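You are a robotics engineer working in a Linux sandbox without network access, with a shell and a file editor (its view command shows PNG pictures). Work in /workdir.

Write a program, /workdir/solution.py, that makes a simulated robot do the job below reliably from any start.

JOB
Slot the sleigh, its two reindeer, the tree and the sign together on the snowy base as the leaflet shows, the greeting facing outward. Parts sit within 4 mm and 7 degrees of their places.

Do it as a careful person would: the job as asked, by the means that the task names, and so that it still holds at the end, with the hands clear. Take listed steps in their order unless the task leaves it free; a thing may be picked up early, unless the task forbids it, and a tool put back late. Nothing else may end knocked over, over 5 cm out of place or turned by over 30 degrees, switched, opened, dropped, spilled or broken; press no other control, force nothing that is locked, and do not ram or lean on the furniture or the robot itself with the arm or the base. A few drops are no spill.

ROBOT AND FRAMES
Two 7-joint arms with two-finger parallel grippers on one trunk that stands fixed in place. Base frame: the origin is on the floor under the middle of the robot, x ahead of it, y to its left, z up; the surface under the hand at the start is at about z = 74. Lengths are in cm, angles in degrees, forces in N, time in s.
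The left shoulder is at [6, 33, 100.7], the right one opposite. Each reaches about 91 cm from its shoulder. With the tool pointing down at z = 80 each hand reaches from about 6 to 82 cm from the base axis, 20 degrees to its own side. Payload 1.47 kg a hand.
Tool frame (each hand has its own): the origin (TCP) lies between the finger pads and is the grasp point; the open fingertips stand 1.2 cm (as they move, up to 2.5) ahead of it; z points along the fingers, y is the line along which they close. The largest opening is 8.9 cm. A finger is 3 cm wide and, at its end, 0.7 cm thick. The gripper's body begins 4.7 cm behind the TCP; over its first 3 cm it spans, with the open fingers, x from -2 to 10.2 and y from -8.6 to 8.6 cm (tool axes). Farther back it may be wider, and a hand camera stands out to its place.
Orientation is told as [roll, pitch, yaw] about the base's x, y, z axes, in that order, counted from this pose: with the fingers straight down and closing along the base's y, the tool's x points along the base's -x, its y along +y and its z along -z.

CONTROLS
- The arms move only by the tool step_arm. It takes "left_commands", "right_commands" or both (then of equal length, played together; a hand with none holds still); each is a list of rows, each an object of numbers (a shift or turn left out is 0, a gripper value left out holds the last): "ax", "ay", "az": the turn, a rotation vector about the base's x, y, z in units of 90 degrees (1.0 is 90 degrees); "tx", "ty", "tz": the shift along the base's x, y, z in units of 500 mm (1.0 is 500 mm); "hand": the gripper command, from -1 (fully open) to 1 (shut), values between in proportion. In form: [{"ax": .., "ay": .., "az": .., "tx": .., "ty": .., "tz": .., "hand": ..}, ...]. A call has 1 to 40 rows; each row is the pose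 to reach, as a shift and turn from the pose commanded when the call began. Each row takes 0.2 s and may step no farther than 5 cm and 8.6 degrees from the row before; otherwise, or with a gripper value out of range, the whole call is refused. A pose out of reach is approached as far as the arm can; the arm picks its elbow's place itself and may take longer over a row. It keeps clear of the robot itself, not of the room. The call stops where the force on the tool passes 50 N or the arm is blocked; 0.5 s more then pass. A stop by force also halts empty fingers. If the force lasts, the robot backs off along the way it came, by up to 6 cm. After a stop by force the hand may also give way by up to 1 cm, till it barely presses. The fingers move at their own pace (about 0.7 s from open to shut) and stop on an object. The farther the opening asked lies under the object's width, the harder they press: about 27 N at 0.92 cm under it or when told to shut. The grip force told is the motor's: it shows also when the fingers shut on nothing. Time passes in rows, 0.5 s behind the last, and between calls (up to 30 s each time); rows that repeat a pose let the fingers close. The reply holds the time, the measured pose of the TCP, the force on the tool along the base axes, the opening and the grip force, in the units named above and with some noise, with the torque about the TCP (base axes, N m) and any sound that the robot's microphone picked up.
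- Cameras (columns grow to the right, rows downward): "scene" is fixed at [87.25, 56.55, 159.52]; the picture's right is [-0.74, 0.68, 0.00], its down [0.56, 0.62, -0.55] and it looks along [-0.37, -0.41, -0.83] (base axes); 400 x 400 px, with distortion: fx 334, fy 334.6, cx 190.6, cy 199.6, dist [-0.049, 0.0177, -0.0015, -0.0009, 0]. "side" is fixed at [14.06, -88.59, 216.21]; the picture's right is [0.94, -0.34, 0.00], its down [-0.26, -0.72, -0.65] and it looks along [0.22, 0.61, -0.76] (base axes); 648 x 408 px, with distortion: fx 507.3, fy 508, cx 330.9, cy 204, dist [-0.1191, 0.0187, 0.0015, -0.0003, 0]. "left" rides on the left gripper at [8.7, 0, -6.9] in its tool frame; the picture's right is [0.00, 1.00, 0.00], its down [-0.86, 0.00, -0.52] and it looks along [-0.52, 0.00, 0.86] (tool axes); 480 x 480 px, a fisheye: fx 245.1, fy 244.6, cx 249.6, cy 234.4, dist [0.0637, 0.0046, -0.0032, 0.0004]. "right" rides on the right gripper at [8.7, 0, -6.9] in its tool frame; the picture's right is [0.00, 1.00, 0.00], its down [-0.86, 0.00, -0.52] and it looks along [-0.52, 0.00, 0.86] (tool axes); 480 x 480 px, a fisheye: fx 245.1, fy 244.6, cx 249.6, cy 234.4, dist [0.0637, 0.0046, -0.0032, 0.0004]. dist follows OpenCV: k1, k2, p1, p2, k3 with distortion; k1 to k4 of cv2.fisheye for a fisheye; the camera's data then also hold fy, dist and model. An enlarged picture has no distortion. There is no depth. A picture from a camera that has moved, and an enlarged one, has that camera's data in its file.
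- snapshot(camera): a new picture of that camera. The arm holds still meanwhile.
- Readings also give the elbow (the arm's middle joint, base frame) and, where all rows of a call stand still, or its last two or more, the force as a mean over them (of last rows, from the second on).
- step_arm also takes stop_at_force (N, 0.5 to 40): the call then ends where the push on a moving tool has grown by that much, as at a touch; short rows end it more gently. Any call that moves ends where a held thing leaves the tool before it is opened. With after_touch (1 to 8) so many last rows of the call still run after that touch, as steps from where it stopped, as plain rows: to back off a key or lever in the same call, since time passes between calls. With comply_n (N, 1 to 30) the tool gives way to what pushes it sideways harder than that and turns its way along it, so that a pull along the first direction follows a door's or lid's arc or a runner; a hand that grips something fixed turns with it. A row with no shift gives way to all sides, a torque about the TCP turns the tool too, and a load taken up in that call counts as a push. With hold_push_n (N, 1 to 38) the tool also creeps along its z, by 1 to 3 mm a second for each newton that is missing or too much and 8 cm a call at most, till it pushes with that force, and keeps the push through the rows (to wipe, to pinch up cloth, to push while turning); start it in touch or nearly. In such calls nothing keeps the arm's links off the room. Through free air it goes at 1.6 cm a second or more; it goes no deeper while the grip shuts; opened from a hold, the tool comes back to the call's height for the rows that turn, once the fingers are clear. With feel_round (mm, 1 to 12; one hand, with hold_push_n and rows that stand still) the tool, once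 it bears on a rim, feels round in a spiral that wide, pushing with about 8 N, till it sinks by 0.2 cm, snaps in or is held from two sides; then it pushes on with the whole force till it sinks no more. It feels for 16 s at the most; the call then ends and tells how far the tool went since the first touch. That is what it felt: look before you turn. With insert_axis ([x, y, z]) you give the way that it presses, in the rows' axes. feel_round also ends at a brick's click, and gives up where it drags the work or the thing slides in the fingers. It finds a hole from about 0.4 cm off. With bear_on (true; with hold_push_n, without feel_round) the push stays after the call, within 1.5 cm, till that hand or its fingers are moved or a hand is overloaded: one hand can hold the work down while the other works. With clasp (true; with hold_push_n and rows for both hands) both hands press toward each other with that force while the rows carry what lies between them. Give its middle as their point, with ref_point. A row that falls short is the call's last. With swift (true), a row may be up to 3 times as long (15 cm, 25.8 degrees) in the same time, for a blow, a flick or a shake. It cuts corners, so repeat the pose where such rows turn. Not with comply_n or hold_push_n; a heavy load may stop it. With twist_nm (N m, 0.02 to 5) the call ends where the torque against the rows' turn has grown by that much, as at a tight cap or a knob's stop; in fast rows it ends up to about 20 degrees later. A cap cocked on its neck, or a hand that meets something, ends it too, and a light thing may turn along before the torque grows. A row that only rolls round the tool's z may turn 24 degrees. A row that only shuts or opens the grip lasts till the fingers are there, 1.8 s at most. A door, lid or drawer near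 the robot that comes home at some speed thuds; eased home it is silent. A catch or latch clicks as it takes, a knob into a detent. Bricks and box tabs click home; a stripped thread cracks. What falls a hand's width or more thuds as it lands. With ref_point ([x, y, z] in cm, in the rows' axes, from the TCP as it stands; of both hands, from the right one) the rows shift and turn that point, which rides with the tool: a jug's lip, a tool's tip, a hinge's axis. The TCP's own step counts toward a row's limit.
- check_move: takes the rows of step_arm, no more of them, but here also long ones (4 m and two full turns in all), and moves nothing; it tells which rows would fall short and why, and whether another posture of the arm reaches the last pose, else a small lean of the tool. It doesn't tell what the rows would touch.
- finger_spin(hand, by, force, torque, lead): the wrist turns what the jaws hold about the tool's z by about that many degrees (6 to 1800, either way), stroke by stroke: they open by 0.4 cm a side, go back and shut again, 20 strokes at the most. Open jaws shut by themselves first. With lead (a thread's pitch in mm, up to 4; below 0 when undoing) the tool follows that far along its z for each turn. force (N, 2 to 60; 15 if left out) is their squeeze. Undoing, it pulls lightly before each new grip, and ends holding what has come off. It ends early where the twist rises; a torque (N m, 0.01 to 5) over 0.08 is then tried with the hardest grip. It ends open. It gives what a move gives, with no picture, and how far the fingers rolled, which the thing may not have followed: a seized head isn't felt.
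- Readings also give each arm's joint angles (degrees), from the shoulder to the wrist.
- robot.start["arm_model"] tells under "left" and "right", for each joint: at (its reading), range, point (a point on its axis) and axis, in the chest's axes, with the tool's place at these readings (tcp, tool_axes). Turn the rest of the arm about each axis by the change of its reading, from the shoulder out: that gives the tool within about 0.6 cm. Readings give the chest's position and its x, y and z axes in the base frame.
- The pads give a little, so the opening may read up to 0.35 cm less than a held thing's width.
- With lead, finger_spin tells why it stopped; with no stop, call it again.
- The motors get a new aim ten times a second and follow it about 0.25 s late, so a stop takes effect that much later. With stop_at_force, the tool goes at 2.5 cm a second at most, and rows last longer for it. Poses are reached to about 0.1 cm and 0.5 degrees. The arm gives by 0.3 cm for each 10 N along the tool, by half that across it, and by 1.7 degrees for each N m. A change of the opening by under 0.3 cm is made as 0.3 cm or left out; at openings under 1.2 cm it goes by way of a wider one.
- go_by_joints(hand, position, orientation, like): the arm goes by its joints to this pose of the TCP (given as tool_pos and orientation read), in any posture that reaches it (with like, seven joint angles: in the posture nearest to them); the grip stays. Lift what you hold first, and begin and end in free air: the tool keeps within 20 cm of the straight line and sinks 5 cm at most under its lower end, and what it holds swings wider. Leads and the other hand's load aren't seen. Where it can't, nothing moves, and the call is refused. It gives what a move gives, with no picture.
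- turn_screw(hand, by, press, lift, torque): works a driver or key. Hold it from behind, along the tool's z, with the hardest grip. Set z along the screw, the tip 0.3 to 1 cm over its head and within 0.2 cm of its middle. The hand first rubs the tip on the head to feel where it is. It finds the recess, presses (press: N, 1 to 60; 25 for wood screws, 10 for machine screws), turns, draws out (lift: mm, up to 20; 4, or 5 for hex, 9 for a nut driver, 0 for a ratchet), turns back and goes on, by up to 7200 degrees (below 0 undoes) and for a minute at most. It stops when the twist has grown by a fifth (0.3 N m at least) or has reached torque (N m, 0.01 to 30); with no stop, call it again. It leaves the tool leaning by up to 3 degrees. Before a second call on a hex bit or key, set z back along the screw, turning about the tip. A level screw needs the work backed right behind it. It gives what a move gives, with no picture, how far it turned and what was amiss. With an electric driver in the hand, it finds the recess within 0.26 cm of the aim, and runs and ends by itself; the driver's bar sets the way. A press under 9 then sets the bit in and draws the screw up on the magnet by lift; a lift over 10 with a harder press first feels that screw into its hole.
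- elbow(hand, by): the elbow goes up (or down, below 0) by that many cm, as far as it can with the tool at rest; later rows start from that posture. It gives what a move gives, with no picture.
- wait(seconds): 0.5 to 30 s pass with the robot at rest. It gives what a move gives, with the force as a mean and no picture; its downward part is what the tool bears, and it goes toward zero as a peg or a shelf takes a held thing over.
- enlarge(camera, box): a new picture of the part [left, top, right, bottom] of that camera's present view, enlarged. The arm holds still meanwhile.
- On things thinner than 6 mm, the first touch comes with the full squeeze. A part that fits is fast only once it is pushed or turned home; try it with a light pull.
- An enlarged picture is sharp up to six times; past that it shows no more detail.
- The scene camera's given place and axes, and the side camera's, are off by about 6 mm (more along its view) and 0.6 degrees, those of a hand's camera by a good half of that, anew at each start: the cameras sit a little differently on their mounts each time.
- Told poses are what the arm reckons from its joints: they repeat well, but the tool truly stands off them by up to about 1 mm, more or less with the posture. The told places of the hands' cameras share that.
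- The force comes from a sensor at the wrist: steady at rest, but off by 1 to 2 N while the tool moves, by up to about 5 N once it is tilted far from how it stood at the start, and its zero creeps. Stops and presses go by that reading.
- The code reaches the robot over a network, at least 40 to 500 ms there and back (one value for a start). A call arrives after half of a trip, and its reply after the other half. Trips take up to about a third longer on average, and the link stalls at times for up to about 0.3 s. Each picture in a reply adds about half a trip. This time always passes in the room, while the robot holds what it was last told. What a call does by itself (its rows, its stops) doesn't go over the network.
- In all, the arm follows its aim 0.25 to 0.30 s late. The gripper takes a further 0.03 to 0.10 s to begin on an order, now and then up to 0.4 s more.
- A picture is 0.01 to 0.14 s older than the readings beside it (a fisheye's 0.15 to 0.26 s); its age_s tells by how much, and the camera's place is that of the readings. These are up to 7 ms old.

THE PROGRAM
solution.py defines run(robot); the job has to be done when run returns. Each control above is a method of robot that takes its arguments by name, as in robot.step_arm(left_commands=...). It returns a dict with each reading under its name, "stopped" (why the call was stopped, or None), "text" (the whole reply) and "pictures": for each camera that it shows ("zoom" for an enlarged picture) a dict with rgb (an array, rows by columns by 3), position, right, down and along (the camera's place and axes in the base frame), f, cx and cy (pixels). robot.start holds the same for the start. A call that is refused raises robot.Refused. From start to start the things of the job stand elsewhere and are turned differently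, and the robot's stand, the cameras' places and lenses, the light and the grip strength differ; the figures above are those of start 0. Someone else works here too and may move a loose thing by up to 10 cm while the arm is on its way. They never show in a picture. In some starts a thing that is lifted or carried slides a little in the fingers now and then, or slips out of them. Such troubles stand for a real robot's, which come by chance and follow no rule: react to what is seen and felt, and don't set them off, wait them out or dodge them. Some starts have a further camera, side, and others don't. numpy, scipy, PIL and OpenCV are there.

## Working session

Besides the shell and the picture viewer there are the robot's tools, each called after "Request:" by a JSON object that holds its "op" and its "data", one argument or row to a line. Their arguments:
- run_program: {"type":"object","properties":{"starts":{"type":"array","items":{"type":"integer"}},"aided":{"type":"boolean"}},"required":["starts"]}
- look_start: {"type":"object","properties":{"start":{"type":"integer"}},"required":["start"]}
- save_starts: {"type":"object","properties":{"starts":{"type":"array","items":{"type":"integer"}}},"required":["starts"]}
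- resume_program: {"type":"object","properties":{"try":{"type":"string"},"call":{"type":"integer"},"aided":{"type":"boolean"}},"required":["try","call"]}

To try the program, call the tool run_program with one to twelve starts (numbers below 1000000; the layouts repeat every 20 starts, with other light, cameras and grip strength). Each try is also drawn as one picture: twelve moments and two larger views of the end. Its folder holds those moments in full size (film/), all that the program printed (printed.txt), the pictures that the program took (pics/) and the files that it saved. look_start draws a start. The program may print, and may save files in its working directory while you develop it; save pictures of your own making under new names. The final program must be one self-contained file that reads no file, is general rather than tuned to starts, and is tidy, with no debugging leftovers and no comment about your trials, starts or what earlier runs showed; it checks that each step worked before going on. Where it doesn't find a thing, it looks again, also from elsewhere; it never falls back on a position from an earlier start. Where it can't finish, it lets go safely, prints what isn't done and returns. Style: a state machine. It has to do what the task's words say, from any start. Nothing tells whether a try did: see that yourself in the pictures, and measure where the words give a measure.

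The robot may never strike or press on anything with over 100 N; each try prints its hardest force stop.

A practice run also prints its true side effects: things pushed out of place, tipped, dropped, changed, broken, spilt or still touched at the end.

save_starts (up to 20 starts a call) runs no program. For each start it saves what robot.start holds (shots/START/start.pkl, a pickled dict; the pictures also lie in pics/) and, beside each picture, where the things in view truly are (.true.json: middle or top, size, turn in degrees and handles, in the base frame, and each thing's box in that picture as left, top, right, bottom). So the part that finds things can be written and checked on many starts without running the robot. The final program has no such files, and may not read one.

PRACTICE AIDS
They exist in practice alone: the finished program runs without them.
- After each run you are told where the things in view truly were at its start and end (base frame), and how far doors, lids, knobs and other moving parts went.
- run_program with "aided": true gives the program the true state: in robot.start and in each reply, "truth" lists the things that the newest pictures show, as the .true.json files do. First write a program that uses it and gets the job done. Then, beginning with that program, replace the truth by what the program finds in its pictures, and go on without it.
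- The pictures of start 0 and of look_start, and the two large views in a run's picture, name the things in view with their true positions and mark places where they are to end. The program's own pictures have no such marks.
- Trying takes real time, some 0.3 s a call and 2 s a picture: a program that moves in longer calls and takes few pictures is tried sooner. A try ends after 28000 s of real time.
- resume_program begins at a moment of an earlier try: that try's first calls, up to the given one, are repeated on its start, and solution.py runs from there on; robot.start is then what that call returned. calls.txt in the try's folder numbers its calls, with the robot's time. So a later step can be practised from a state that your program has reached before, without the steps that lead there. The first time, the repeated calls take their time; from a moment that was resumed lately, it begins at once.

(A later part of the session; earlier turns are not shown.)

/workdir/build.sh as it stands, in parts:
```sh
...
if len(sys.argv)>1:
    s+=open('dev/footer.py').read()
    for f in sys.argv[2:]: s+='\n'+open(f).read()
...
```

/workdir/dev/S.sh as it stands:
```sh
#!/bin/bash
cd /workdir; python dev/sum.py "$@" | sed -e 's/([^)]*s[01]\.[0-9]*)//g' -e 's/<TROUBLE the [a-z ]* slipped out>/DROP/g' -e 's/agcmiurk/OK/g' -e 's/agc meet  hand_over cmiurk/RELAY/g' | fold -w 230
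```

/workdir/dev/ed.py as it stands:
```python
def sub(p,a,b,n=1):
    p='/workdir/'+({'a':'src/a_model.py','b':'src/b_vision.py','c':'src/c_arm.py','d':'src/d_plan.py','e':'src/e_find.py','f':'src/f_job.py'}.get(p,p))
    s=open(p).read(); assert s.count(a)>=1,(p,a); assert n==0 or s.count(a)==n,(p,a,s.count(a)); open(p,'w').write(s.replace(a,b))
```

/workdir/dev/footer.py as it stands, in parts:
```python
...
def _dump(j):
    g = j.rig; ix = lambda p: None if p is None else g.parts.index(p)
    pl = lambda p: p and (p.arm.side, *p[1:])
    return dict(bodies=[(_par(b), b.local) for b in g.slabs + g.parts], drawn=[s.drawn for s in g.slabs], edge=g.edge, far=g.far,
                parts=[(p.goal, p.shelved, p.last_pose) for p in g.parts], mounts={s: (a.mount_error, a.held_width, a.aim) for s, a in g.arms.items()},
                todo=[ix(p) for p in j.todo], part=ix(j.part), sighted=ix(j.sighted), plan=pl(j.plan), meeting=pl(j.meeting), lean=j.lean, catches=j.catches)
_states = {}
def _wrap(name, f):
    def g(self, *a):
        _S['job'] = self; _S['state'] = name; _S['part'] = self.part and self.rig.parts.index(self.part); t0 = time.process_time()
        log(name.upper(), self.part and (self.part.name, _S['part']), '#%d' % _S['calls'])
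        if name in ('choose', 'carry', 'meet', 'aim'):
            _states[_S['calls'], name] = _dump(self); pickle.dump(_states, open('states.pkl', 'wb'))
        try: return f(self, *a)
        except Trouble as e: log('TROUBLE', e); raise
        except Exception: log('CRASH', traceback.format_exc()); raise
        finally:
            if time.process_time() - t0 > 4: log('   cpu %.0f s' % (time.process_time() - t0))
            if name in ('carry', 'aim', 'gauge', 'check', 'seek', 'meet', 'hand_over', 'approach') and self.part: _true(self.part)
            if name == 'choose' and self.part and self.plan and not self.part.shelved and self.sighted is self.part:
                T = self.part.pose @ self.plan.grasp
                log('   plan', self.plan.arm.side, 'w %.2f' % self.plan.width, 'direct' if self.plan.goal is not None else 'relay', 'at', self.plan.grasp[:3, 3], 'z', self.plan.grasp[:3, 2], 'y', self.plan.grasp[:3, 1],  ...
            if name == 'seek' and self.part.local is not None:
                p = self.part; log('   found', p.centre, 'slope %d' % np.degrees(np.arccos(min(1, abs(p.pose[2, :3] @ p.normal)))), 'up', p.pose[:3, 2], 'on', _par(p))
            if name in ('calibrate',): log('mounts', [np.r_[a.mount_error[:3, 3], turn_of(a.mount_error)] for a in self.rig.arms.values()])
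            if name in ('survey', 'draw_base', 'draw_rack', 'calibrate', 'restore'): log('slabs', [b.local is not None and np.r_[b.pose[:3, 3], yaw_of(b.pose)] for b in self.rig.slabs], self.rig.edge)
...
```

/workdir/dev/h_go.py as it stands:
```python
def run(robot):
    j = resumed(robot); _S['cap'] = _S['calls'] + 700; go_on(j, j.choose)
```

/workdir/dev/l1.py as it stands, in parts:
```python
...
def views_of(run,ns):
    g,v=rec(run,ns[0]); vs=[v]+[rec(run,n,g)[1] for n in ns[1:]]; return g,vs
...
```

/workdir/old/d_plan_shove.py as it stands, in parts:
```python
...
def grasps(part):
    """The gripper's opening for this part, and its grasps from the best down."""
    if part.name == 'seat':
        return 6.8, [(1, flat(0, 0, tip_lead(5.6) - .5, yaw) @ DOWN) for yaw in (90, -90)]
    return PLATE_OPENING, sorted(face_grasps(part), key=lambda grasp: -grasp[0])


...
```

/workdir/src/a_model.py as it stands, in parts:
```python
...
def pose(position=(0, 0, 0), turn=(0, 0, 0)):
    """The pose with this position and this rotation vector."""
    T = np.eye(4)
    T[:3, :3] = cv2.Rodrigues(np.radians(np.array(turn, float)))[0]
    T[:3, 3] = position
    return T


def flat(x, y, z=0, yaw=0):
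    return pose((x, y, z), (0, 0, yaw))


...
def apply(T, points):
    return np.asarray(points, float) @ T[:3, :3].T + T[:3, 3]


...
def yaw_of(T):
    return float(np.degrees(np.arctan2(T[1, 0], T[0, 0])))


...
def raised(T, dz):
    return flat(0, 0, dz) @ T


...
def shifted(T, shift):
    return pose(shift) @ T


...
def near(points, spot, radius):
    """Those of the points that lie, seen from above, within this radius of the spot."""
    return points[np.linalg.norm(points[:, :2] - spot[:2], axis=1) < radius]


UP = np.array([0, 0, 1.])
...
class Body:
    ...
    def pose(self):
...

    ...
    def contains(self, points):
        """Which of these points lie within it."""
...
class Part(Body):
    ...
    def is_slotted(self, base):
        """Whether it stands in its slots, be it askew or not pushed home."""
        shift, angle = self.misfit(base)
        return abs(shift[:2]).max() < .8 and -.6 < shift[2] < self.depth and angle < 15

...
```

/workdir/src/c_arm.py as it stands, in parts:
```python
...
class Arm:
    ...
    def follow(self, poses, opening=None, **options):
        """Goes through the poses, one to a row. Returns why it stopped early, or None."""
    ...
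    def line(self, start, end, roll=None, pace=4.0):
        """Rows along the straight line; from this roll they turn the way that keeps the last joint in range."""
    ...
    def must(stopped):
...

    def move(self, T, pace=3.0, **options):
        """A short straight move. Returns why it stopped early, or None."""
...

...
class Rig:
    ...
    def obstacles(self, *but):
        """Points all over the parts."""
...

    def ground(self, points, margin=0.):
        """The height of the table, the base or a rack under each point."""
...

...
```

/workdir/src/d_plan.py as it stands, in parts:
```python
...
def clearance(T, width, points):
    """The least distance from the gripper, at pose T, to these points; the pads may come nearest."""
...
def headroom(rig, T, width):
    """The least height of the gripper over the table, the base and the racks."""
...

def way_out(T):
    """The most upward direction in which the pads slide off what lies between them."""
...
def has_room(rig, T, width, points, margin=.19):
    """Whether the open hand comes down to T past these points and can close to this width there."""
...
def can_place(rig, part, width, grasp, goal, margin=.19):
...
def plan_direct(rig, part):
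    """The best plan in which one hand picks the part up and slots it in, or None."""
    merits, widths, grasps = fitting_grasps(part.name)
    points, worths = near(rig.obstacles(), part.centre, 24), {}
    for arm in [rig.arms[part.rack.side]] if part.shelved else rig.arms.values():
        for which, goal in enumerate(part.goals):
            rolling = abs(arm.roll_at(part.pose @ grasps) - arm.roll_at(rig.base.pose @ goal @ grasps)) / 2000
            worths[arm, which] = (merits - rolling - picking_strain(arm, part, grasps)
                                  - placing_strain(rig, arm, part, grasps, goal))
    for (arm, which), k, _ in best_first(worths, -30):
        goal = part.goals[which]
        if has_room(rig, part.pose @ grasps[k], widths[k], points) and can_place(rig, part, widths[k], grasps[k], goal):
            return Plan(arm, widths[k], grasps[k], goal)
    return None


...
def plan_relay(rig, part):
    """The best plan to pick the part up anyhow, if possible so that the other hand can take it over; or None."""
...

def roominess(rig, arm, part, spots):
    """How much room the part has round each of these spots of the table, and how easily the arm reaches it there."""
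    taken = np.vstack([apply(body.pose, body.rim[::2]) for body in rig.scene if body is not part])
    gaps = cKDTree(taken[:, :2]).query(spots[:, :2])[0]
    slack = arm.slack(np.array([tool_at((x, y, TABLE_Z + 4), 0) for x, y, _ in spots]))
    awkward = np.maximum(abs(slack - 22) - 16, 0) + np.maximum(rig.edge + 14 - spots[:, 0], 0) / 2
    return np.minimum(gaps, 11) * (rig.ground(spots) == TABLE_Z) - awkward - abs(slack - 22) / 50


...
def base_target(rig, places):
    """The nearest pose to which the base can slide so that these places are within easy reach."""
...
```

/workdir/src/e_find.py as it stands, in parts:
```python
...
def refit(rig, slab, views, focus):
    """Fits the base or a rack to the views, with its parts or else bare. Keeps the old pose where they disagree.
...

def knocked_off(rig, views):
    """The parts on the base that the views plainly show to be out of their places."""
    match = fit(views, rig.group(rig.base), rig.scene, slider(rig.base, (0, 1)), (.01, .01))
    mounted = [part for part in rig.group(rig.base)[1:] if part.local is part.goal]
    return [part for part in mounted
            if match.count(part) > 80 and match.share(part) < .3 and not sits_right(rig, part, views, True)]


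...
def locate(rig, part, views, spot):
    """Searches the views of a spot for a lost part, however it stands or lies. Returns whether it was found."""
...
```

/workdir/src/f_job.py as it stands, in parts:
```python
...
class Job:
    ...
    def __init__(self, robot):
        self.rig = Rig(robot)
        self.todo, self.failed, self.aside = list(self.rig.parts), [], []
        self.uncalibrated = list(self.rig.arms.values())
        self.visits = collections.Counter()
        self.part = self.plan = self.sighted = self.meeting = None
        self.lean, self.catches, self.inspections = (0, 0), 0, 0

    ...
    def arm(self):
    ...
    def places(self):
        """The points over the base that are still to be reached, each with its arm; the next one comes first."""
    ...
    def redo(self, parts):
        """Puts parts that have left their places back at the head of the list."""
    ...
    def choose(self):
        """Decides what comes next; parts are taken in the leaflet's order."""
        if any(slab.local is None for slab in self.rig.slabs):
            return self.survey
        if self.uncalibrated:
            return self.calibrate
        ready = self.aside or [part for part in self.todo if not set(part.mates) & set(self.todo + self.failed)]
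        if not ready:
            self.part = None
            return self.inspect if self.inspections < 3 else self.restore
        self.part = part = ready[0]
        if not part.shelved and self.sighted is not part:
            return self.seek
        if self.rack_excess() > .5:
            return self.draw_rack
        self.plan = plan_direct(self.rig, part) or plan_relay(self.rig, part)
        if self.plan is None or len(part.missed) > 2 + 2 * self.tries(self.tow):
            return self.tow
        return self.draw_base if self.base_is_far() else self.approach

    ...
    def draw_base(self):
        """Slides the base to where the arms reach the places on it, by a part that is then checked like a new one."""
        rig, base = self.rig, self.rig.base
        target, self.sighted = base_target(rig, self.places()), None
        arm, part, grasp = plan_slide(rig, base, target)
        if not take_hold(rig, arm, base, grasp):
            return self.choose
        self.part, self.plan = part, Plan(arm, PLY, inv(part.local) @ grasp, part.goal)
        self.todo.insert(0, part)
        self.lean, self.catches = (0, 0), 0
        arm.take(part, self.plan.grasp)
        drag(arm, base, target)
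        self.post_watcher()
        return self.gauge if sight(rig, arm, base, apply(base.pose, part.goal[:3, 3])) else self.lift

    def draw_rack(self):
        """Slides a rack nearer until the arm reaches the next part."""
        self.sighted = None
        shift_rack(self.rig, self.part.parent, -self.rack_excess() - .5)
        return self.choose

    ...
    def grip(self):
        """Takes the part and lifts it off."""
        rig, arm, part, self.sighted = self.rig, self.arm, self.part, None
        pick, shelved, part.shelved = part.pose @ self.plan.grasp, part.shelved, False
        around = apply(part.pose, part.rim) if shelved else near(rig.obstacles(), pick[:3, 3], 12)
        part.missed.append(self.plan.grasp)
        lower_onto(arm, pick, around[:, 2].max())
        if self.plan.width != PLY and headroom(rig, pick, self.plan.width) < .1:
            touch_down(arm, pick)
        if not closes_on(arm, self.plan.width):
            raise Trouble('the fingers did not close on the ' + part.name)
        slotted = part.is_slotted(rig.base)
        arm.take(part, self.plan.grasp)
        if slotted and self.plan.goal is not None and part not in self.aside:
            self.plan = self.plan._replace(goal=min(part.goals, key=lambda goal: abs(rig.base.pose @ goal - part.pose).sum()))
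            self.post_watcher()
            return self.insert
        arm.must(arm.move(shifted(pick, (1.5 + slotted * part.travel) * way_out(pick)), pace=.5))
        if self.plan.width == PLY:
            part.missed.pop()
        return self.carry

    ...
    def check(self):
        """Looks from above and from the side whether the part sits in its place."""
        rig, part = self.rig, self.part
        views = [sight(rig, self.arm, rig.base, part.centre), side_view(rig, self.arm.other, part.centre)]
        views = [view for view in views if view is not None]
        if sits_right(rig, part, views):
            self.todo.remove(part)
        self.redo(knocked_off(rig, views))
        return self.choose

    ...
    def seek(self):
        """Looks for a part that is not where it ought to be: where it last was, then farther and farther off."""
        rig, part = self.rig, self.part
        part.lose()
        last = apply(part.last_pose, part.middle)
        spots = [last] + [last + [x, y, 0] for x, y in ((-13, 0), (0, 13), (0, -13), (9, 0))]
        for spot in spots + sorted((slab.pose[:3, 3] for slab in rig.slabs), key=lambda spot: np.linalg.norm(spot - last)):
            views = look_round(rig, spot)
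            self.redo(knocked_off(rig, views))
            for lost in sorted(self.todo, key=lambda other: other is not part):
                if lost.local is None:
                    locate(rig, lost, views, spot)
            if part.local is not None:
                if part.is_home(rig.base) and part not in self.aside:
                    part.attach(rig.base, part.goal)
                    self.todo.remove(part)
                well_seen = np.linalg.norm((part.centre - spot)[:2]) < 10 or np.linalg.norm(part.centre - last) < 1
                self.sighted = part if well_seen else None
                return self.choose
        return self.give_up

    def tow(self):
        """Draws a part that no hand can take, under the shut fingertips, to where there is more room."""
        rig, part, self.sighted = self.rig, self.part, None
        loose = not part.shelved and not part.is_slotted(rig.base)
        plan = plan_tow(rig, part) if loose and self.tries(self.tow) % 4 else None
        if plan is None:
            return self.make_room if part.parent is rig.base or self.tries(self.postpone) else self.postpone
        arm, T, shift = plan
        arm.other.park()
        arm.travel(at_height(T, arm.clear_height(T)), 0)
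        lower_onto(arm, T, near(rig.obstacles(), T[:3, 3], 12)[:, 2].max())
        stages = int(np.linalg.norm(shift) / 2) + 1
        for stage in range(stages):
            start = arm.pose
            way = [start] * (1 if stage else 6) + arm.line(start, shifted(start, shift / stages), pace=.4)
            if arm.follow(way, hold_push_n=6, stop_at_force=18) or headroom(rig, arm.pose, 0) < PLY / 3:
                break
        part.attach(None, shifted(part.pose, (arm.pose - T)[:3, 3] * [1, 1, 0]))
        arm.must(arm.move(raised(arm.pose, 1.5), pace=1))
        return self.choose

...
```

```bash
cd /workdir && dev/S.sh 028_start104 | head -60; dev/S.sh 028_start112 | head -40; grep -c CRASH runs/028_*/log.txt
```

```text
028_start104  | : stretch  survey  calibrate  calibrate  | wall0:agcmDROP seek <TROUBLE stopped in row 4 (left hand): the held thing > recover  seek {[ 54.68 -12.54 75.74] slope 0 on None}{left w 5.10 relay tilt 0}RELAY | wall1: d
raw_base  | wall0:uiuFiurk. | beare2:agcmDROP seek {[48.42 -5.65 78.88] slope 90 on base} | beare3:agcmDROP seek {[45.09 -4.18 80.86] slope 89 on base}{left w 0.30 direct tilt 0}OK. | backr5:agcDROP seek {[51.32 19.05 78.02] slope
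 76 on left rack} seek {[51.45 19.08 77.95] slope 76 on left rack}{left w 6.60 relay tilt 41}agc meet  put_down  seek {[ 31.19 -19.19 74.15] slope 0 on None}{left w 6.60 relay tilt 0}agc meet  hand_over cmiuFiurk | dashb6:agcmDROP
 seek {[42.22 -2.9 80.55] slope 90 on base}... | leg10:agcmDROP seek {[21.63 -6.2 74.15] slope 0 on None}{left w 3.04 relay tilt 0}RELAY. | body12:agcmDROP seek {[26.54 2.26 75.71] slope 0 on base}{right w 5.29 relay tilt 0}RELAY.
 | antle14:agcmDROP seek {[29.29 2.27 75.67] slope 0 on base} tow  make_room  | body12: seek {[29.7 -0.91 81.01] slope 89 on base}{left w 0.30 direct tilt 14}agc put_down  | antle14: seek {[29.26 2.26 75.65] slope 0 on base} tow  
seek {[29.23 2.8 75.66] slope 0 on base} tow  seek {[28.83 4.37 75.64] slope 0 on base} tow  make_room  | antle13: seek {[31.31 5.2 84.16] slope 89 on base}{left w 0.30 direct tilt 0}agc put_down  | body11: seek {[33.45 4.23 80.88
] slope 89 on base}{right w 0.30 direct tilt 0}agc put_down  | antle14: seek {[28.86 4.4 75.65] slope 0 on base}{right w 5.09 relay tilt 0}agc put_down  | body11: seek {[59.66 6.36 76.49] slope 89 on None}{right w 0.30 direct tilt
 0}OK | antle13: seek {[ 26.65 -28.46 74.15] slope 0 on None}{left w 5.10 relay tilt 0}agc meet DROP seek {[ 33.84 -31.32 74.15] slope 0 on None}{left w 5.10 relay tilt 0}RELAY | body12: seek {[ 34.28 -20.06 76.55] slope 89 on Non
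e}{left w 0.30 direct tilt 14}OK | antle14: seek {[ 42.51 -17.75 74.15] slope 0 on None}{left w 5.10 relay tilt 0}RELAY | short15:agcDROP seek {[ 54.93 -10.25 79.45] slope 81 on base}{right w 0.30 direct tilt 10}agcDROP seek {[ 53
.78 -10.09 79.51] slope 86 on base}{right w 0.30 relay tilt 10}agc meet  hand_over c{side 0.47}m{side 0.45}iu{side 0.43}rk{side 0.37} | tall 16:agcm{side 0.57}iuFiuiurk{side 0.50} | star17:agc{side 0.51}m{side 0.36}iu{side 0.33}rk
{side 0.34} | sign18:agc{side 0.41} read {side 0.40}{side 0.42}{side 0.44}mDROP seek [wall -0.23 0.07 0.90 0.1 0.1 -1.4 s0.81][wall -0.02 0.08 0.83 0.4 0.9 -1.4 s0.85][seat 0.10 -0.10 0.84 -1.4 -0.0 -0.9 s0.78][antle -0.14 0.01 0.
14 -2.0 -4.0 0.1 s0.42][antle -0.35 0.20 0.23 -0.1 -1.4 0.9 s0.39]{[49.25 4.03 74.15] slope 0 on None} | wall0: seek [backr -0.21 -0.12 0.83 -0.6 0.2 2.7 s0.83][dashb -0.05 0.08 0.82 -0.6 -0.4 2.6 s0.81]{[45.44 -7.11 80.73] slope 
89 on base}{left w 0.30 relay tilt 0}agc meet  put_down  seek [beare -0.00 0.01 0.03 0.1 0.1 -0.0 s0.01][beare 0.25 0.29 -0.07 -1.5 0.8 2.9 s0.06][beare 0.03 0.04 -0.03 -0.4 0.2 0.5 s0.03][beare 0.03 0.04 -0.03 -0.4 0.2 0.5 s0.03]
{[ 34.71 -18.88 78.5 ] slope 59 on None}{left w 0.30 relay tilt 30}agc meet  put_down  seek {[ 31.11 -17.44 78.49] slope 59 on None}{left w 0.30 relay tilt 30}agc meet DROP seek {[ 30.15 -20.11 78.46] slope 59 on None}{left w 0.30
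 relay tilt 30}agc meet  put_down  seek {[ 31.09 -17.7 78.46] slope 59 on None}{left w 0.30 relay tilt 30}agc meet  put_down  seek {[ 31.25 -17.6 78.46] slope 59 on None}{left w 0.30 relay tilt 30}agc meet  put_down <TROUBLE the l
eft arm did not get there> recover c meet  put_down  seek {[ 31.68 -20.92 78.48] slope 59 on None}{left w 0.30 relay tilt 30}agc meet  put_down  seek {[ 31.28 -20.71 78.46] slope 59 on None}{left w 0.30 relay tilt 30}agc meet  put
_down  give_up  recover  | wall1: seek {[47.28 -2.4 79.84] slope 90 on base} | antle14: seek {[27.51 0.08 84.21] slope 90 on base} | sign18: seek {[49.26 3.98 74.15] slope 0 on None} tow  seek [antle -0.11 -0.15 0.17 0.4 -3.3 0.2 
s0.36][antle -0.12 -0.15 0.17 -0.0 -3.9 0.2 s0.39]{[53. 6.25 74.15] slope 0 on None} | antle13: seek {[31.26 5.19 84.19] slope 90 on base} | sign18: seek [antle -0.13 -0.15 0.09 3.4 -3.1 -0.7 s0.46][antle -0.11 -0.17 0.11 2.6 -3.9
 -0.4 s0.45]{[52.94 6.26 74.15] slope 0 on None} | antle13: seek {[31.27 5.19 84.17] slope 90 on base} | sign18: seek [antle -0.14 -0.16 0.09 2.9 -3.7 -0.8 s0.47][antle -0.13 -0.17 0.12 2.7 -3.9 -1.5 s0.47]{[52.95 6.25 74.15] slop
e 0 on None} | antle13: seek {[31.29 5.19 84.16] slope 90 on base} | sign18: seek [antle -0.12 -0.19 0.12 3.7 -3.5 -0.6 s0.47][antle -0.11 -0.16 0.21 3.0 -3.3 -0.3 s0.47]{[52.97 6.28 74.15] slope 0 on None} | antle13: seek {[31.27
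 5.19 84.17] slope 90 on base} | sign18: seek [antle -0.09 -0.18 0.12 3.1 -3.5 -0.6 s0.46][antle -0.08 -0.16 0.16 2.5 -3.7 -0.3 s0.45]{[52.95 6.25 74.15] slope 0 on None} | antle13: seek {[31.28 5.18 84.17] slope 90 on base} | sig
n18: seek [antle -0.09 -0.20 0.05 3.1 -3.6 -1.1 s0.50][antle -0.08 -0.21 0.09 3.1 -3.8 -1.2 s0.48]{[52.94 6.26 74.15] slope 0 on None} | antle13: seek {[31.28 5.19 84.16] slope 90 on base} | sign18: seek [antle -0.11 -0.16 0.13 3.
5 -3.3 -0.8 s0.48][antle -0.11 -0.15 0.19 2.7 -3.5 -0.5 s0.49]{[52.96 6.26 74.15] slope 0 on None} | antle13: seek {[31.29 5.19 84.17] slope 90 on base} | sign18: seek [antle -0.10 -0.18 0.10 2.7 -3.7 -0.8 s0.49][antle -0.09 -0.19
 0.12 2.7 -3.8 -0.8 s0.46]{[52.95 6.26 74.15] slope 0 on None} | antle13: seek {[31.27 5.18 84.14] slope 90 on base} | sign18: seek [antle -0.11 -0.19 0.05 3.4 -3.6 -1.1 s0.47][antle -0.11 -0.19 0.12 2.7 -4.2 -0.9 s0.48]{[52.95 6.
26 74.15] slope 0 on None} | antle13: seek {[31.28 5.2 84.18] slope 90 on base} | sign18: seek [antle -0.10 -0.17 0.14 2.8 -3.8 -0.2 s0.45][antle -0.10 -0.17 0.14 2.7 -3.7 -0.0 s0.45]{[52.95 6.25 74.15] slope 0 on None} | antle13:
 seek {[31.27 5.19 84.17] slope 90 on base} | sign18: seek [antle -0.11 -0.16 0.08 3.3 -3.4 -0.7 s0.48][antle -0.10 -0.17 0.15 3.0 -3.7 -0.8 s0.51]{[52.94 6.26 74.15] slope 0 on None} | antle13: seek {[31.27 5.19 84.17] slope 90 o
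n base} | sign18: seek [antle -0.08 -0.16 0.11 2.4 -3.7 -1.0 s0.43][antle -0.07 -0.17 0.12 2.5 -3.7 -0.6 s0.45]{[52.96 6.27 74.15] slope 0 on None} | antle13: seek {[31.29 5.18 84.17] slope 90 on base} | sign18: seek [antle -0.12 
-0.17 0.07 3.5 -3.3 -0.7 s0.48][antle -0.11 -0.17 0.14 2.9 -3.8 -1.0 s0.47]{[52.94 6.27 74.15] slope 0 on None} | antle13: seek {[31.28 5.2 84.17] slope 90 on base} | sign18: seek [antle -0.12 -0.17 0.14 3.2 -3.5 -1.2 s0.50][antle
 -0.12 -0.18 0.14 3.1 -3.8 -1.0 s0.49]{[52.95 6.27 74.15] slope 0 on None} | antle13: seek {[31.27 5.19 84.14] slope 90 on base} | sign18: seek [antle -0.12 -0.14 0.20 2.8 -3.6 -0.8 s0.47][antle -0.12 -0.13 0.20 2.5 -3.7 -0.7 s0.4
6]{[52.94 6.26 74.15] slope 0 on None} | antle13: seek {[31.28 5.19 84.17] slope 90 on base} | sign18: seek [antle -0.11 -0.20 0.09 3.0 -3.7 -0.3 s0.49][antle -0.11 -0.19 0.14 2.3 -4.1 -0.8 s0.46]{[52.96 6.23 74.15] slope 0 on Non
e} | antle13: seek {[31.28 5.2 84.16] slope 90 on base} | sign18: seek [antle -0.11 -0.16 0.14 2.5 -3.9 -0.9 s0.46][antle -0.11 -0.17 0.13 2.5 -4.0 -0.8 s0.46]{[52.94 6.25 74.15] slope 0 on None} | antle13: seek {[31.27 5.19 84.15
] slope 90 on base} | sign18: seek [antle -0.12 -0.16 0.10 3.5 -3.2 -1.4 s0.49][antle -0.12 -0.17 0.12 3.2 -3.5 -1.4 s0.49]{[52.96 6.25 74.15] slope 0 on None} | antle13: seek {[31.28 5.19 84.15] slope 90 on base} | sign18: seek [
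antle -0.12 -0.16 0.12 2.7 -3.7 -1.4 s0.48][antle -0.13 -0.16 0.08 2.7 -4.0 -1.7 s0.49]{[52.96 6.26 74.15] slope 0 on None} give_up  recover  | antle13: seek {[31.28 5.19 84.17] slope 90 on base} | : inspect  restore  finish  

028_start112  | : stretch  survey  calibrate  calibrate  | wall0:agcDROP seek {[64.16 25.83 75.7 ] slope 0 on base}{left w 5.10 relay tilt 20}agc meet DROP seek {[63.94 25.93 75.7 ] slope 0 on base}{left w 5.12 relay tilt 19}RELAY
 | wall1: draw_base  | wall0:urk | wall1:OK. | beare3:OK | seat4:agcmDROP seek [beare -0.01 -0.02 -0.27 4.0 1.0 0.2 s0.30][beare -0.04 -0.18 0.32 9.2 0.3 3.5 s0.33]{[45.47 10.6 80.07] slope 1 on base} | beare3: seek {[44.87 12.04 
78.82] slope 90 on base} | seat4: seek [beare -0.01 -0.03 -0.24 3.2 1.6 0.1 s0.29][beare -0.03 -0.14 0.29 9.6 -1.3 2.0 s0.30]{[45.45 10.58 80.11] slope 1 on base} | beare3: seek {[44.88 12.04 78.83] slope 90 on base} | seat4: seek
 [beare -0.03 -0.04 -0.24 3.0 1.3 0.1 s0.30][beare -0.05 -0.20 0.34 7.8 -0.4 3.8 s0.32]{[45.46 10.58 80.1 ] slope 1 on base} | beare3: seek {[44.86 12.05 78.82] slope 90 on base} | seat4: seek [beare -0.02 -0.04 -0.32 4.0 0.6 0.5 
s0.31][beare -0.05 -0.18 0.45 10.4 1.3 3.3 s0.32]{[45.46 10.58 80.1 ] slope 1 on base} | beare3: seek {[44.87 12.06 78.86] slope 90 on base} | seat4: seek [beare -0.01 -0.03 -0.29 2.3 1.0 -0.0 s0.31][beare -0.04 -0.12 0.29 10.3 -0
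.2 2.6 s0.30]{[45.45 10.57 80.07] slope 1 on base} | beare3: seek {[44.88 12.06 78.83] slope 90 on base} | seat4: seek [beare -0.00 -0.02 -0.23 2.5 0.2 0.3 s0.29][beare -0.05 -0.12 0.24 10.8 0.5 2.6 s0.31]{[45.46 10.57 80.11] slop
e 1 on base} | beare3: seek {[44.87 12.05 78.83] slope 90 on base} | seat4: seek [beare -0.01 -0.04 -0.33 4.6 0.6 0.3 s0.32][beare -0.05 -0.16 0.32 9.1 0.6 2.9 s0.31]{[45.46 10.56 80.1 ] slope 1 on base} | beare3: seek {[44.86 12.
05 78.82] slope 90 on base} | seat4: seek [beare -0.01 -0.03 -0.30 3.7 0.9 0.3 s0.31][beare -0.05 -0.16 0.32 9.4 0.8 2.8 s0.32]{[45.47 10.59 80.11] slope 1 on base} | beare3: seek {[44.87 12.03 78.83] slope 90 on base} | seat4: se
ek [beare -0.01 -0.02 -0.26 2.5 1.4 -0.0 s0.31][beare -0.03 -0.19 0.47 10.4 0.9 3.0 s0.32]{[45.45 10.56 80.12] slope 1 on base} | beare3: seek {[44.87 12.04 78.83] slope 90 on base} | seat4: seek [beare 0.01 -0.03 -0.25 3.9 -0.4 1
.1 s0.30][beare -0.00 -0.15 0.30 8.9 0.1 2.8 s0.31]{[45.44 10.57 80.07] slope 1 on base} | beare3: seek {[44.88 12.04 78.85] slope 90 on base} | seat4: seek [beare -0.00 -0.01 -0.17 2.1 0.2 0.6 s0.27][beare -0.03 -0.24 0.42 8.8 0.
4 4.1 s0.35]{[45.44 10.57 80.11] slope 1 on base} | beare3: seek {[44.87 12.04 78.84] slope 90 on base} | seat4: seek [beare 0.00 -0.02 -0.15 1.3 0.2 0.4 s0.28][beare -0.02 -0.17 0.49 10.5 0.8 3.3 s0.33]{[45.44 10.57 80.1 ] slope 
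1 on base} | beare3: seek {[44.87 12.04 78.84] slope 90 on base} | seat4: seek [beare -0.00 -0.02 -0.20 2.0 0.7 0.3 s0.28][beare -0.04 -0.16 0.30 9.0 0.3 2.8 s0.30]{[45.46 10.58 80.1 ] slope 1 on base} | beare3: seek {[44.88 12.05
 78.82] slope 90 on base} | seat4: seek [beare -0.04 -0.04 -0.28 3.4 1.6 -0.2 s0.29][beare -0.07 -0.13 0.28 9.8 -1.0 1.8 s0.30]{[45.47 10.58 80.14] slope 1 on base} | beare3: seek {[44.88 12.03 78.84] slope 90 on base} | seat4: se
ek [beare -0.02 -0.04 -0.27 3.6 1.1 -0.0 s0.29][beare -0.05 -0.16 0.29 9.1 -0.5 2.6 s0.30]{[45.45 10.58 80.11] slope 1 on base} | beare3: seek {[44.87 12.05 78.81] slope 90 on base} | seat4: seek [beare -0.01 -0.03 -0.25 3.5 0.9 0
.2 s0.30][beare -0.05 -0.15 0.28 9.1 -0.9 2.5 s0.29]{[45.46 10.58 80.13] slope 1 on base} | beare3: seek {[44.88 12.05 78.84] slope 90 on base} | seat4: seek [beare 0.01 -0.01 -0.16 1.6 0.1 0.3 s0.28][beare -0.03 -0.17 0.25 8.6 0.
5 3.1 s0.28]{[45.45 10.57 80.11] slope 1 on base} | beare3: seek {[44.88 12.04 78.82] slope 90 on base} | seat4: seek [beare 0.01 -0.02 -0.20 2.1 0.4 0.4 s0.29][beare -0.02 -0.13 0.28 10.4 -0.1 3.3 s0.30]{[45.45 10.58 80.08] slope
 1 on base} | beare3: seek {[44.88 12.05 78.85] slope 90 on base} | seat4: seek [beare -0.01 -0.05 -0.30 4.2 -0.1 0.8 s0.30][beare -0.05 -0.10 0.30 11.1 -0.9 1.7 s0.29]{[45.45 10.57 80.12] slope 1 on base} | beare3: seek {[44.86 1
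2.04 78.81] slope 90 on base} | seat4: seek [beare 0.01 -0.01 -0.18 2.2 0.6 0.6 s0.28][beare -0.03 -0.15 0.23 9.4 1.0 3.0 s0.31]{[45.44 10.58 80.09] slope 1 on base} give_up  recover  | beare3: seek {[44.87 12.05 78.83] slope 90 o
n base} | backr5:agcmDROP seek {[45.45 9.39 80.88] slope 1 on base}{right w 6.60 relay tilt 1}RELAY. | leg7:OK. | leg9:agcDROP seek {[41.98 21.16 75.69] slope 0 on base}{left w 5.70 relay tilt 0}agc meet DROP seek {[46.02 36.42 74
.15] slope 0 on None}{left w 6.04 relay tilt 0}RELAY. | body11:OK | body12: draw_rack agcDROP seek {[ 71.72 -23.11 76.07] slope 14 on right rack}{right w 3.18 relay tilt 14}agc meet  put_down  seek {[ 43.35 -13.93 74.15] slope 0 o
n None}{left w 2.43 relay tilt 0}RELAY | antle13:OK | antle14: draw_rack agcDROP seek {[ 76.27 -11.34 75.04] slope 24 on None} tow  seek {[78.1 -8.03 74.15] slope 0 on None} tow  seek {[76.04 -5.54 74.15] slope 0 on None} tow  see
k {[73.98 -3.51 74.15] slope 0 on None} tow  postpone . | tall 16:agcmiuFiurk | star17:agcmDROP seek {[51.61 -6.58 74.87] slope 32 on None}{right w 3.83 relay tilt 32}ag<TROUBLE the fingers did not close on the star> recover  seek
 {[52.25 -6.49 74.82] slope 28 on None} tow  seek {[54.67 -6.46 74.15] slope 0 on None} tow  seek {[59.83 -5.41 74.15] slope 0 on None}{left w 3.83 relay tilt 0}agc meet DROP seek {[54.16 14.58 74.15] slope 0 on None}{right w 3.83
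 relay tilt 0}agc meet DROP seek {[52.22 12.37 75.77] slope 2 on base}{right w 3.83 relay tilt 2}RELAY | sign18:agcDROP seek {[50.42 23.97 74.15] slope 0 on None}{left w 2.90 relay tilt 0}agc meet  hand_over c read miurk | antle14
: seek {[74.01 -3.53 74.15] slope 0 on None} tow  seek {[68.53 7.66 74.15] slope 0 on None}{left w 5.10 relay tilt 0}agc meet  hand_over cmDROP seek {[35.39 36.86 74.15] slope 0 on None} seek {[35.46 36.83 74.15] slope 0 on None}{
left w 5.09 relay tilt 0}RELAY | : inspect  | body12: seek {[35.42 24.24 80.9 ] slope 90 on base} | : inspect  restore  restore  finish  

runs/028_start101/log.txt:0
runs/028_start104/log.txt:0
runs/028_start107/log.txt:0
runs/028_start112/log.txt:0
```

```bash
cd /workdir && grep -n "SEEK ('short tree'" runs/028_start104/log.txt; awk '/SEEK \(.short tree/{c++} c>=1' runs/028_start104/log.txt | grep -v "fit locate" | grep -E "GRIP|found|plan|TROUBLE|right [0-9]+ |fit (refit|knocked)" | head -40 | cut -c1-220; cat dev/rawc.py
```

```text
1928:2529.6 SEEK ('short tree', 15) #884
1964:2580.7 SEEK ('short tree', 15) #899
2537.9    right 12  [ 57.83 -11.    93.19] tilt 0 j [-24  32  59  96 -29  69 128] r109 w 8.87 F [ 0.2 -0.9  0.6]  
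2542.1    right 15  [ 58.5  -10.44  93.18] tilt 0 j [-29  42  71  93 -41  75  60] r34 w 8.87 F [ 0.3 -0.8  0.8]  
2546.1    right 14  [58.2  -9.61 93.19] tilt 0 j [-31  52  80  92 -51  81  -4] r-34 w 8.87 F [ 0.2 -0.9  0.7]  
2550.3    right 15  [57.24 -9.64 93.2 ] tilt 0 j [-33  60  89  93 -59  87 -74] r-109 w 8.87 F [ 0.1 -0.8  0.8]  
2550.3    fit refit [277, 278, 279, 280] base x [-0.01  0.36 -0.06 -0.08 -0.15 -0.13] sp [0.01 0.01 0.01 0.05 0.04 0.02] share 0.87 2862 sup [0.76 0.88 0.83 0.89 0.87 0.88]
2550.3    fit knocked_off [277, 278, 279, 280] base x [0.   0.01] sp [0. 0.] share 0.87 2832 sup [0.77 0.88]
2550.3    found [ 54.93 -10.25  79.45] slope 81 up [-0.58  0.1   0.81] on base
2550.3    plan right w 0.30 direct at [-2.38  0.    6.92] z [ 0.47 -0.   -0.88] y [-0.  1. -0.] tilt 10
2569.5    right 28  [ 53.51 -15.05  91.28] tilt 10 j [-59  34  87 122 -43  52  72] r40 w 1.24 F [ 0.2 -0.7  0.9]  
2569.5 GRIP ('short tree', 15) #894
2571.4    right 6  [ 54.78 -11.67  88.81] tilt 10 j [-46  36  77 118 -47  50  76] r44 w 1.24 F [ 0.2 -0.8  0.9]  
2576.1    right 19 {'stop_at_force': 5} [ 55.14 -10.88  82.95] tilt 10 j [-38  40  67 118 -54  45  82] r44 w 1.24 F [ 0.3 -0.7  0.8]  
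2577.3    right 1  [ 55.15 -10.88  82.95] tilt 10 j [-38  40  67 118 -54  45  82] r44 w 0.27 F [ 0.2 -0.8  0.8]  
2579.1    right 5  [ 55.08 -11.14  84.49] tilt 10 j [-40  39  70 119 -52  46  80] r44 w 0.27 F [ 0.2 -0.6  0.7]  
2580.7    right 14  [ 55.09 -11.29  92.16] tilt 10 j [-48  34  81 115 -43  54  75] r44 w 0.0 F [ 0.2 -0.9  0.7]  ['stopped in row 4 (right hand): the held thing left the tool; the comma']
2580.7 TROUBLE the short tree slipped out
2584.1    right 13  [ 54.91 -11.43  93.22] tilt 0 j [-31  28  65 104 -28  66 128] r109 w 8.87 F [ 0.3 -1.   1. ]  
2588.3    right 15  [ 55.6  -10.75  93.21] tilt 0 j [-35  40  76 100 -41  73  62] r34 w 8.87 F [ 0.2 -1.   0.8]  
2592.3    right 14  [55.24 -9.96 93.19] tilt 0 j [-36  51  86  99 -52  81  -1] r-34 w 8.87 F [ 0.1 -0.9  0.7]  
2596.6    right 15  [ 54.34 -10.1   93.22] tilt 0 j [-38  60  94 101 -60  88 -71] r-108 w 8.87 F [ 0.1 -0.9  0.8]  
2596.6    fit refit [281, 282, 283, 284] base x [ 0.03 -0.01  0.04 -0.05 -0.09  0.03] sp [0.01 0.01 0.01 0.05 0.04 0.02] share 0.90 2611 sup [0.91 0.89 0.91 0.87 0.86 0.89]
2596.6    fit knocked_off [281, 282, 283, 284] base x [-0.  0.] sp [0. 0.] share 0.89 2603 sup [0.9  0.89]
2596.6    found [ 53.78 -10.09  79.51] slope 86 up [-0.56  0.16  0.81] on base
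2596.6    plan right w 0.30 relay at [-2.82  0.    1.83] z [ 0.71 -0.   -0.71] y [-0.  1. -0.] tilt 10
2633.3    right 28  [ 55.6  -15.54  91.36] tilt 10 j [-43  44  76 101 -34  73  62] r34 w 1.24 F [ 0.1 -0.9  0.9]  
2633.3 GRIP ('short tree', 15) #908
2635.3    right 6  [ 57.02 -11.98  88.84] tilt 10 j [-34  48  70  96 -36  72  65] r37 w 1.24 F [ 0.1 -0.9  1. ]  
2641.9    right 29 {'stop_at_force': 5} [ 57.2  -11.36  79.18] tilt 10 j [-29  54  62  99 -43  62  67] r35 w 1.24 F [ 0.1 -1.1  0.8]  
2643.1    right 1  [ 57.21 -11.37  79.18] tilt 10 j [-29  54  62  99 -43  62  67] r35 w 0.27 F [ 0.1 -0.9  0.8]  
2644.9    right 5  [ 57.25 -11.48  80.69] tilt 10 j [-30  54  64  99 -42  64  67] r36 w 0.27 F [ 0.2 -1.   0.6]  
2647.5    right 9  [ 57.23 -11.48  92.04] tilt 10 j [-33  46  72  93 -34  76  64] r38 w 0.27 F [ 0.2 -1.1  0.8]  
2651.6    right 14  [ 49.96 -14.04  92.5 ] tilt 22 j [-71  28  91 127  -9  46 115] r90 w 0.27 F [ 0.2 -1.   0.7]  
2668.6    right 1  [ 49.98 -14.04  92.5 ] tilt 22 j [-71  28  91 127  -9  46 115] r90 w 1.28 F [ 0.2 -1.   0.9]  
2671.6    right 11  [ 50.   -18.69 103.57] tilt 22 j [-88  31 109 117  -9  65 115] r92 w 1.28 F [ 0.1 -0.9  0.8]  
2675.3    right 15  [ 33.98 -49.97 101.  ] tilt 0 j [-136   59  129  134  -42   92  100] r58 w 1.28 F [ 0.1 -0.8  0.9]  
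2682.0    right 4  [ 33.95 -49.92 107.49] tilt 0 j [-134   56  134  124  -37   99   99] r58 w 1.28 F [ 0.2 -1.2  0.7]  
2689.1    right 10  [ 45.34 -32.13 105.4 ] tilt 33 j [-19 -26   2 134  37  67  90] r92 w 8.87 F [ 0.1 -0.8  0.8]  
2689.1    fit refit [289] base x [ 0.05  0.38  0.12 -0.15 -0.09 -1.9 ] sp [0.04 0.03 0.06 0.14 0.19 0.14] share 0.62 293 sup [0.46 0.62 0.26 0.56 0.54 0.69]
2689.1    fit refit [289] base x [-0.02  0.28  0.08 -0.12 -0.06 -1.48] sp [0.04 0.03 0.06 0.15 0.19 0.15] share 0.63 299 sup [0.59 0.6  0.32 0.52 0.58 0.75]
2693.0    fit refit [291] base x [-0.03 -0.34 -0.04 -0.16 -0.1   1.12] sp [0.02 0.01 0.03 0.15 0.14 0.08] share 0.56 229 sup [0.75 0.48 0.68 0.24 0.8  0.54]
# raw crops round a point:  rawc.py run h x y z n...
from l1 import *
run,h=sys.argv[1],int(sys.argv[2]); c0=np.array(sys.argv[3:6],float); ims=[]
for n in sys.argv[6:]:
    g,v=rec(run,int(n)); c=v.pixels(c0); x,y=np.clip(c,h,480-h).astype(int)
    im=cv2.resize(((v.rgb[y-h:y+h,x-h:x+h]/255.)**.8*255).astype(np.uint8),(360,360),interpolation=cv2.INTER_CUBIC); cv2.putText(im,n,(5,18),0,.6,(255,0,255),2); ims.append(im)
save('s.png',ims,min(4,len(ims)))
```

```bash
cd /workdir/dev && export PYTHONDONTWRITEBYTECODE=1 OMP_NUM_THREADS=1 && python rawc.py 028_start104 110 51 -8 80 277 279 281 283 289 290 291 292
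```

```text
(no output)
```

View /workdir/tmp/s.png

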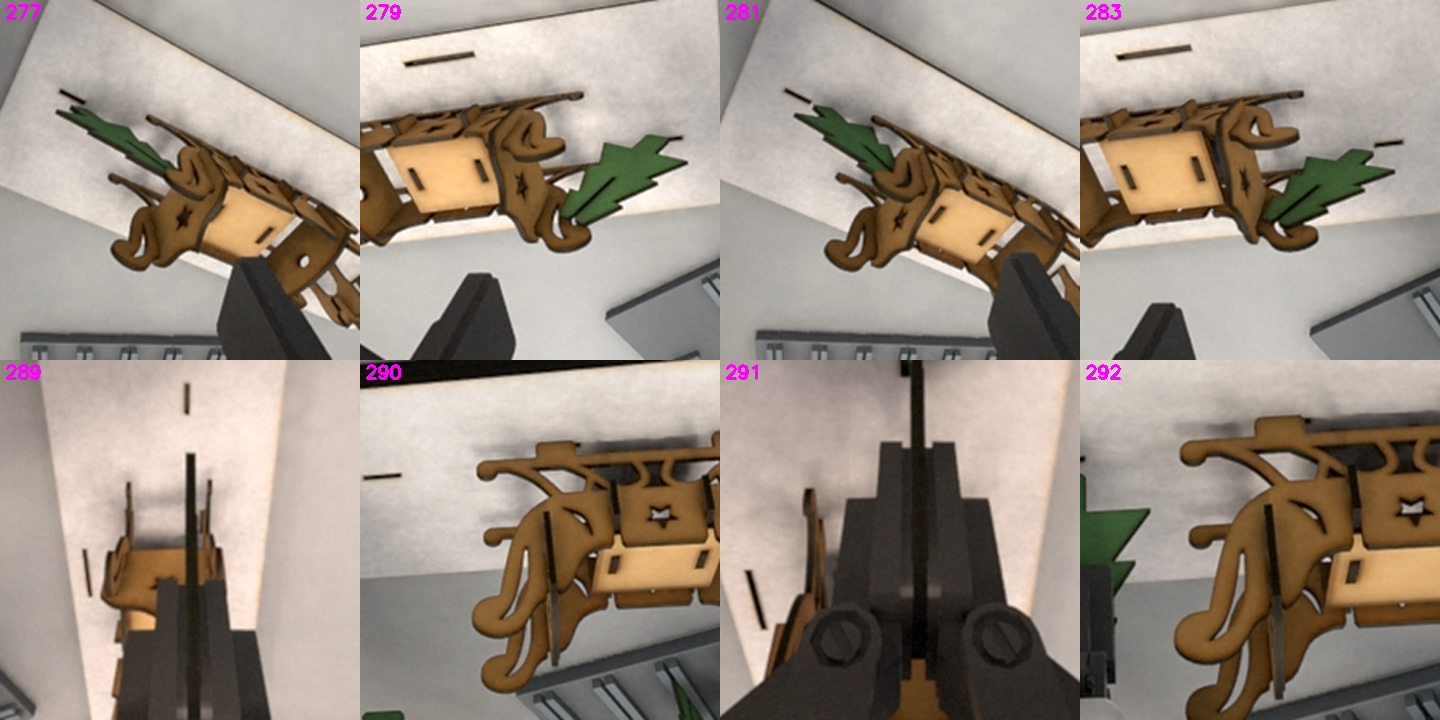

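```bash
cd /workdir/dev && export PYTHONDONTWRITEBYTECODE=1 OMP_NUM_THREADS=1 && python - <<'Q'
from ed import sub
sub('d','''def roominess(rig, arm, part, spots):''','''def way_clear(rig, part, T, width):
    """The level shift after which a part, held with the tool at T, rises past the others without hooking them."""
    others, rim = near(rig.obstacles(part), part.centre, 18), apply(part.pose, part.rim[::3])
    others = others[~part.contains(others)]

    def cost(aside):
        level = [share * aside + .25 * UP for share in np.linspace(0, 1, int(5 * np.linalg.norm(aside)) + 1)]
        path = level + [aside + height * UP for height in np.arange(.5, 12, .25)]
        brushed = np.any([part.contains(others - shift) for shift in path], 0).sum()
        blocked = any(clearance(shifted(T, shift), width, others) < .05 for shift in path[2::3])
        grounded = any(headroom(rig, shifted(T, shift), width) < 0 or (rig.ground(rim + shift) - rim[:, 2]).max() > .4
                       for shift in level[2::2])
        return brushed + np.linalg.norm(aside) + 20 * blocked + 50 * grounded

    ways = [length * flat(0, 0, 0, yaw_of(part.pose) + heading)[:3, 0]
            for length in (.6, 1.2, 2, 3, 4.5) for heading in range(0, 360, 30)]
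    return 0 * UP if cost(0 * UP) < 1 else min([0 * UP] + ways, key=cost)


def roominess(rig, arm, part, spots):''')
sub('d','''        if has_room(rig, part.pose @ grasps[k], widths[k], points) and can_place(rig, part, widths[k], grasps[k], goal):
            return''','''        if (has_room(rig, part.pose @ grasps[k], widths[k], points)
                and (part.is_slotted(rig.base) or can_place(rig, part, widths[k], grasps[k], goal))):
            return''')
sub('a',"-.6 < shift[2] < self.depth and angle < 15","-.6 < shift[2] < self.depth + .25 and angle < 15")
sub('a','''"""Whether it stands in its slots, be it askew or not pushed home."""''','''"""Whether it stands in or on its slots, be it askew or not pushed home."""''')
sub('f','''        arm.must(arm.move(shifted(pick, (1.5 + slotted * part.travel) * way_out(pick)), pace=.5))
''','''        aside = 0 * UP if shelved or slotted else way_clear(rig, part, pick, self.plan.width)
        if aside.any():
            arm.must(arm.follow(arm.line(raised(pick, .25), shifted(raised(pick, .25), aside), pace=.4)))
        arm.must(arm.move(shifted(pick, aside + (1.5 + slotted * part.travel) * way_out(pick)), pace=.5))
''')
sub('f','''        self.part = self.plan = self.sighted = self.meeting = None
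''','''        self.part = self.plan = self.meeting = None
        self.sighted = set()
''')
sub('f',"if not part.shelved and self.sighted is not part:","if not part.shelved and part not in self.sighted:")
sub('f',"target, self.sighted = base_target(rig, self.places()), None","target, self.sighted = base_target(rig, self.places()), set()")
sub('f','''        self.sighted = None
        shift_rack''','''        self.sighted = set()
        shift_rack''')
sub('f',"rig, arm, part, self.sighted = self.rig, self.arm, self.part, None","rig, arm, part, self.sighted = self.rig, self.arm, self.part, set()")
sub('f',"rig, part, self.sighted = self.rig, self.part, None","rig, part, self.sighted = self.rig, self.part, set()")
sub('f','''            self.redo(knocked_off(rig, views))
            for lost in''','''            self.redo(knocked_off(rig, views, self.sighted))
            for lost in''')
sub('f','''                well_seen = np.linalg.norm((part.centre - spot)[:2]) < 10 or np.linalg.norm(part.centre - last) < 1
                self.sighted = part if well_seen else None
''','''                if np.linalg.norm((part.centre - spot)[:2]) < 10 or np.linalg.norm(part.centre - last) < 1:
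                    self.sighted.add(part)
''')
sub('e','''def knocked_off(rig, views):
    """The parts on the base that the views plainly show to be out of their places."""''','''def knocked_off(rig, views, but=()):
    """The parts on the base, but for these, that the views plainly show to be out of their places."""''')
sub('e',"if part.local is part.goal]","if part.local is part.goal and part not in but]")
sub('dev/footer.py',"sighted=ix(j.sighted)","sighted=[ix(p) for p in j.sighted]")
sub('dev/footer.py',"self.sighted is self.part","self.part in self.sighted")
Q
grep -n "sighted" ../src/*.py h_state.py mkstate.py h_go.py
cat > d12.py <<'Q'
from l1 import *
for run,n,k in (('028_start104',277,15),('028_start104',281,15),('027_start71',80,4)):
    g,vs=views_of(run,range(n,n+4)); p=g.parts[k]; spot=np.array([54,-10,76] if k==15 else [45.15,-3.7,76]); p.last_pose=flat(*spot,30); p.parent=p.local=None
    refit(g,g.base,vs,spot); locate(g,p,vs,spot); pl=plan_direct(g,p) or plan_relay(g,p); t=time.time()
    print(p.centre,pl.width,way_clear(g,p,p.pose@pl.grasp,pl.width)@g.base.pose[:3,:3],'%.1f s'%(time.time()-t))
Q
python d12.py
```

```text
../src/f_job.py:120:        self.sighted = set()
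../src/f_job.py:209:        if not part.shelved and part not in self.sighted:
../src/f_job.py:244:        target, self.sighted = base_target(rig, self.places()), set()
../src/f_job.py:258:        self.sighted = set()
../src/f_job.py:284:        rig, arm, part, self.sighted = self.rig, self.arm, self.part, set()
../src/f_job.py:498:            self.redo(knocked_off(rig, views, self.sighted))
../src/f_job.py:507:                    self.sighted.add(part)
../src/f_job.py:513:        rig, part, self.sighted = self.rig, self.part, set()
h_state.py:20:    j.todo, j.part, j.sighted, j.plan, j.meeting = [P(k) for k in d['todo']], P(d['part']), P(d['sighted']), pl(d['plan']), pl(d['meeting'])
mkstate.py:23:    j.todo, j.part, j.sighted, j.plan, j.meeting = [P(k) for k in d['todo']], P(d['part']), P(d['sighted']), pl(d['plan']), pl(d['meeting'])
[ 54.929 -10.246  79.447] 0.3 [-0.537 -0.267  0.   ] 1.0 s
[ 53.778 -10.088  79.507] 0.3 [-0.52  -0.299  0.   ] 1.3 s
[45.864 -3.133 78.165] 0.3 [-0.54  -0.261  0.   ] 1.0 s
```

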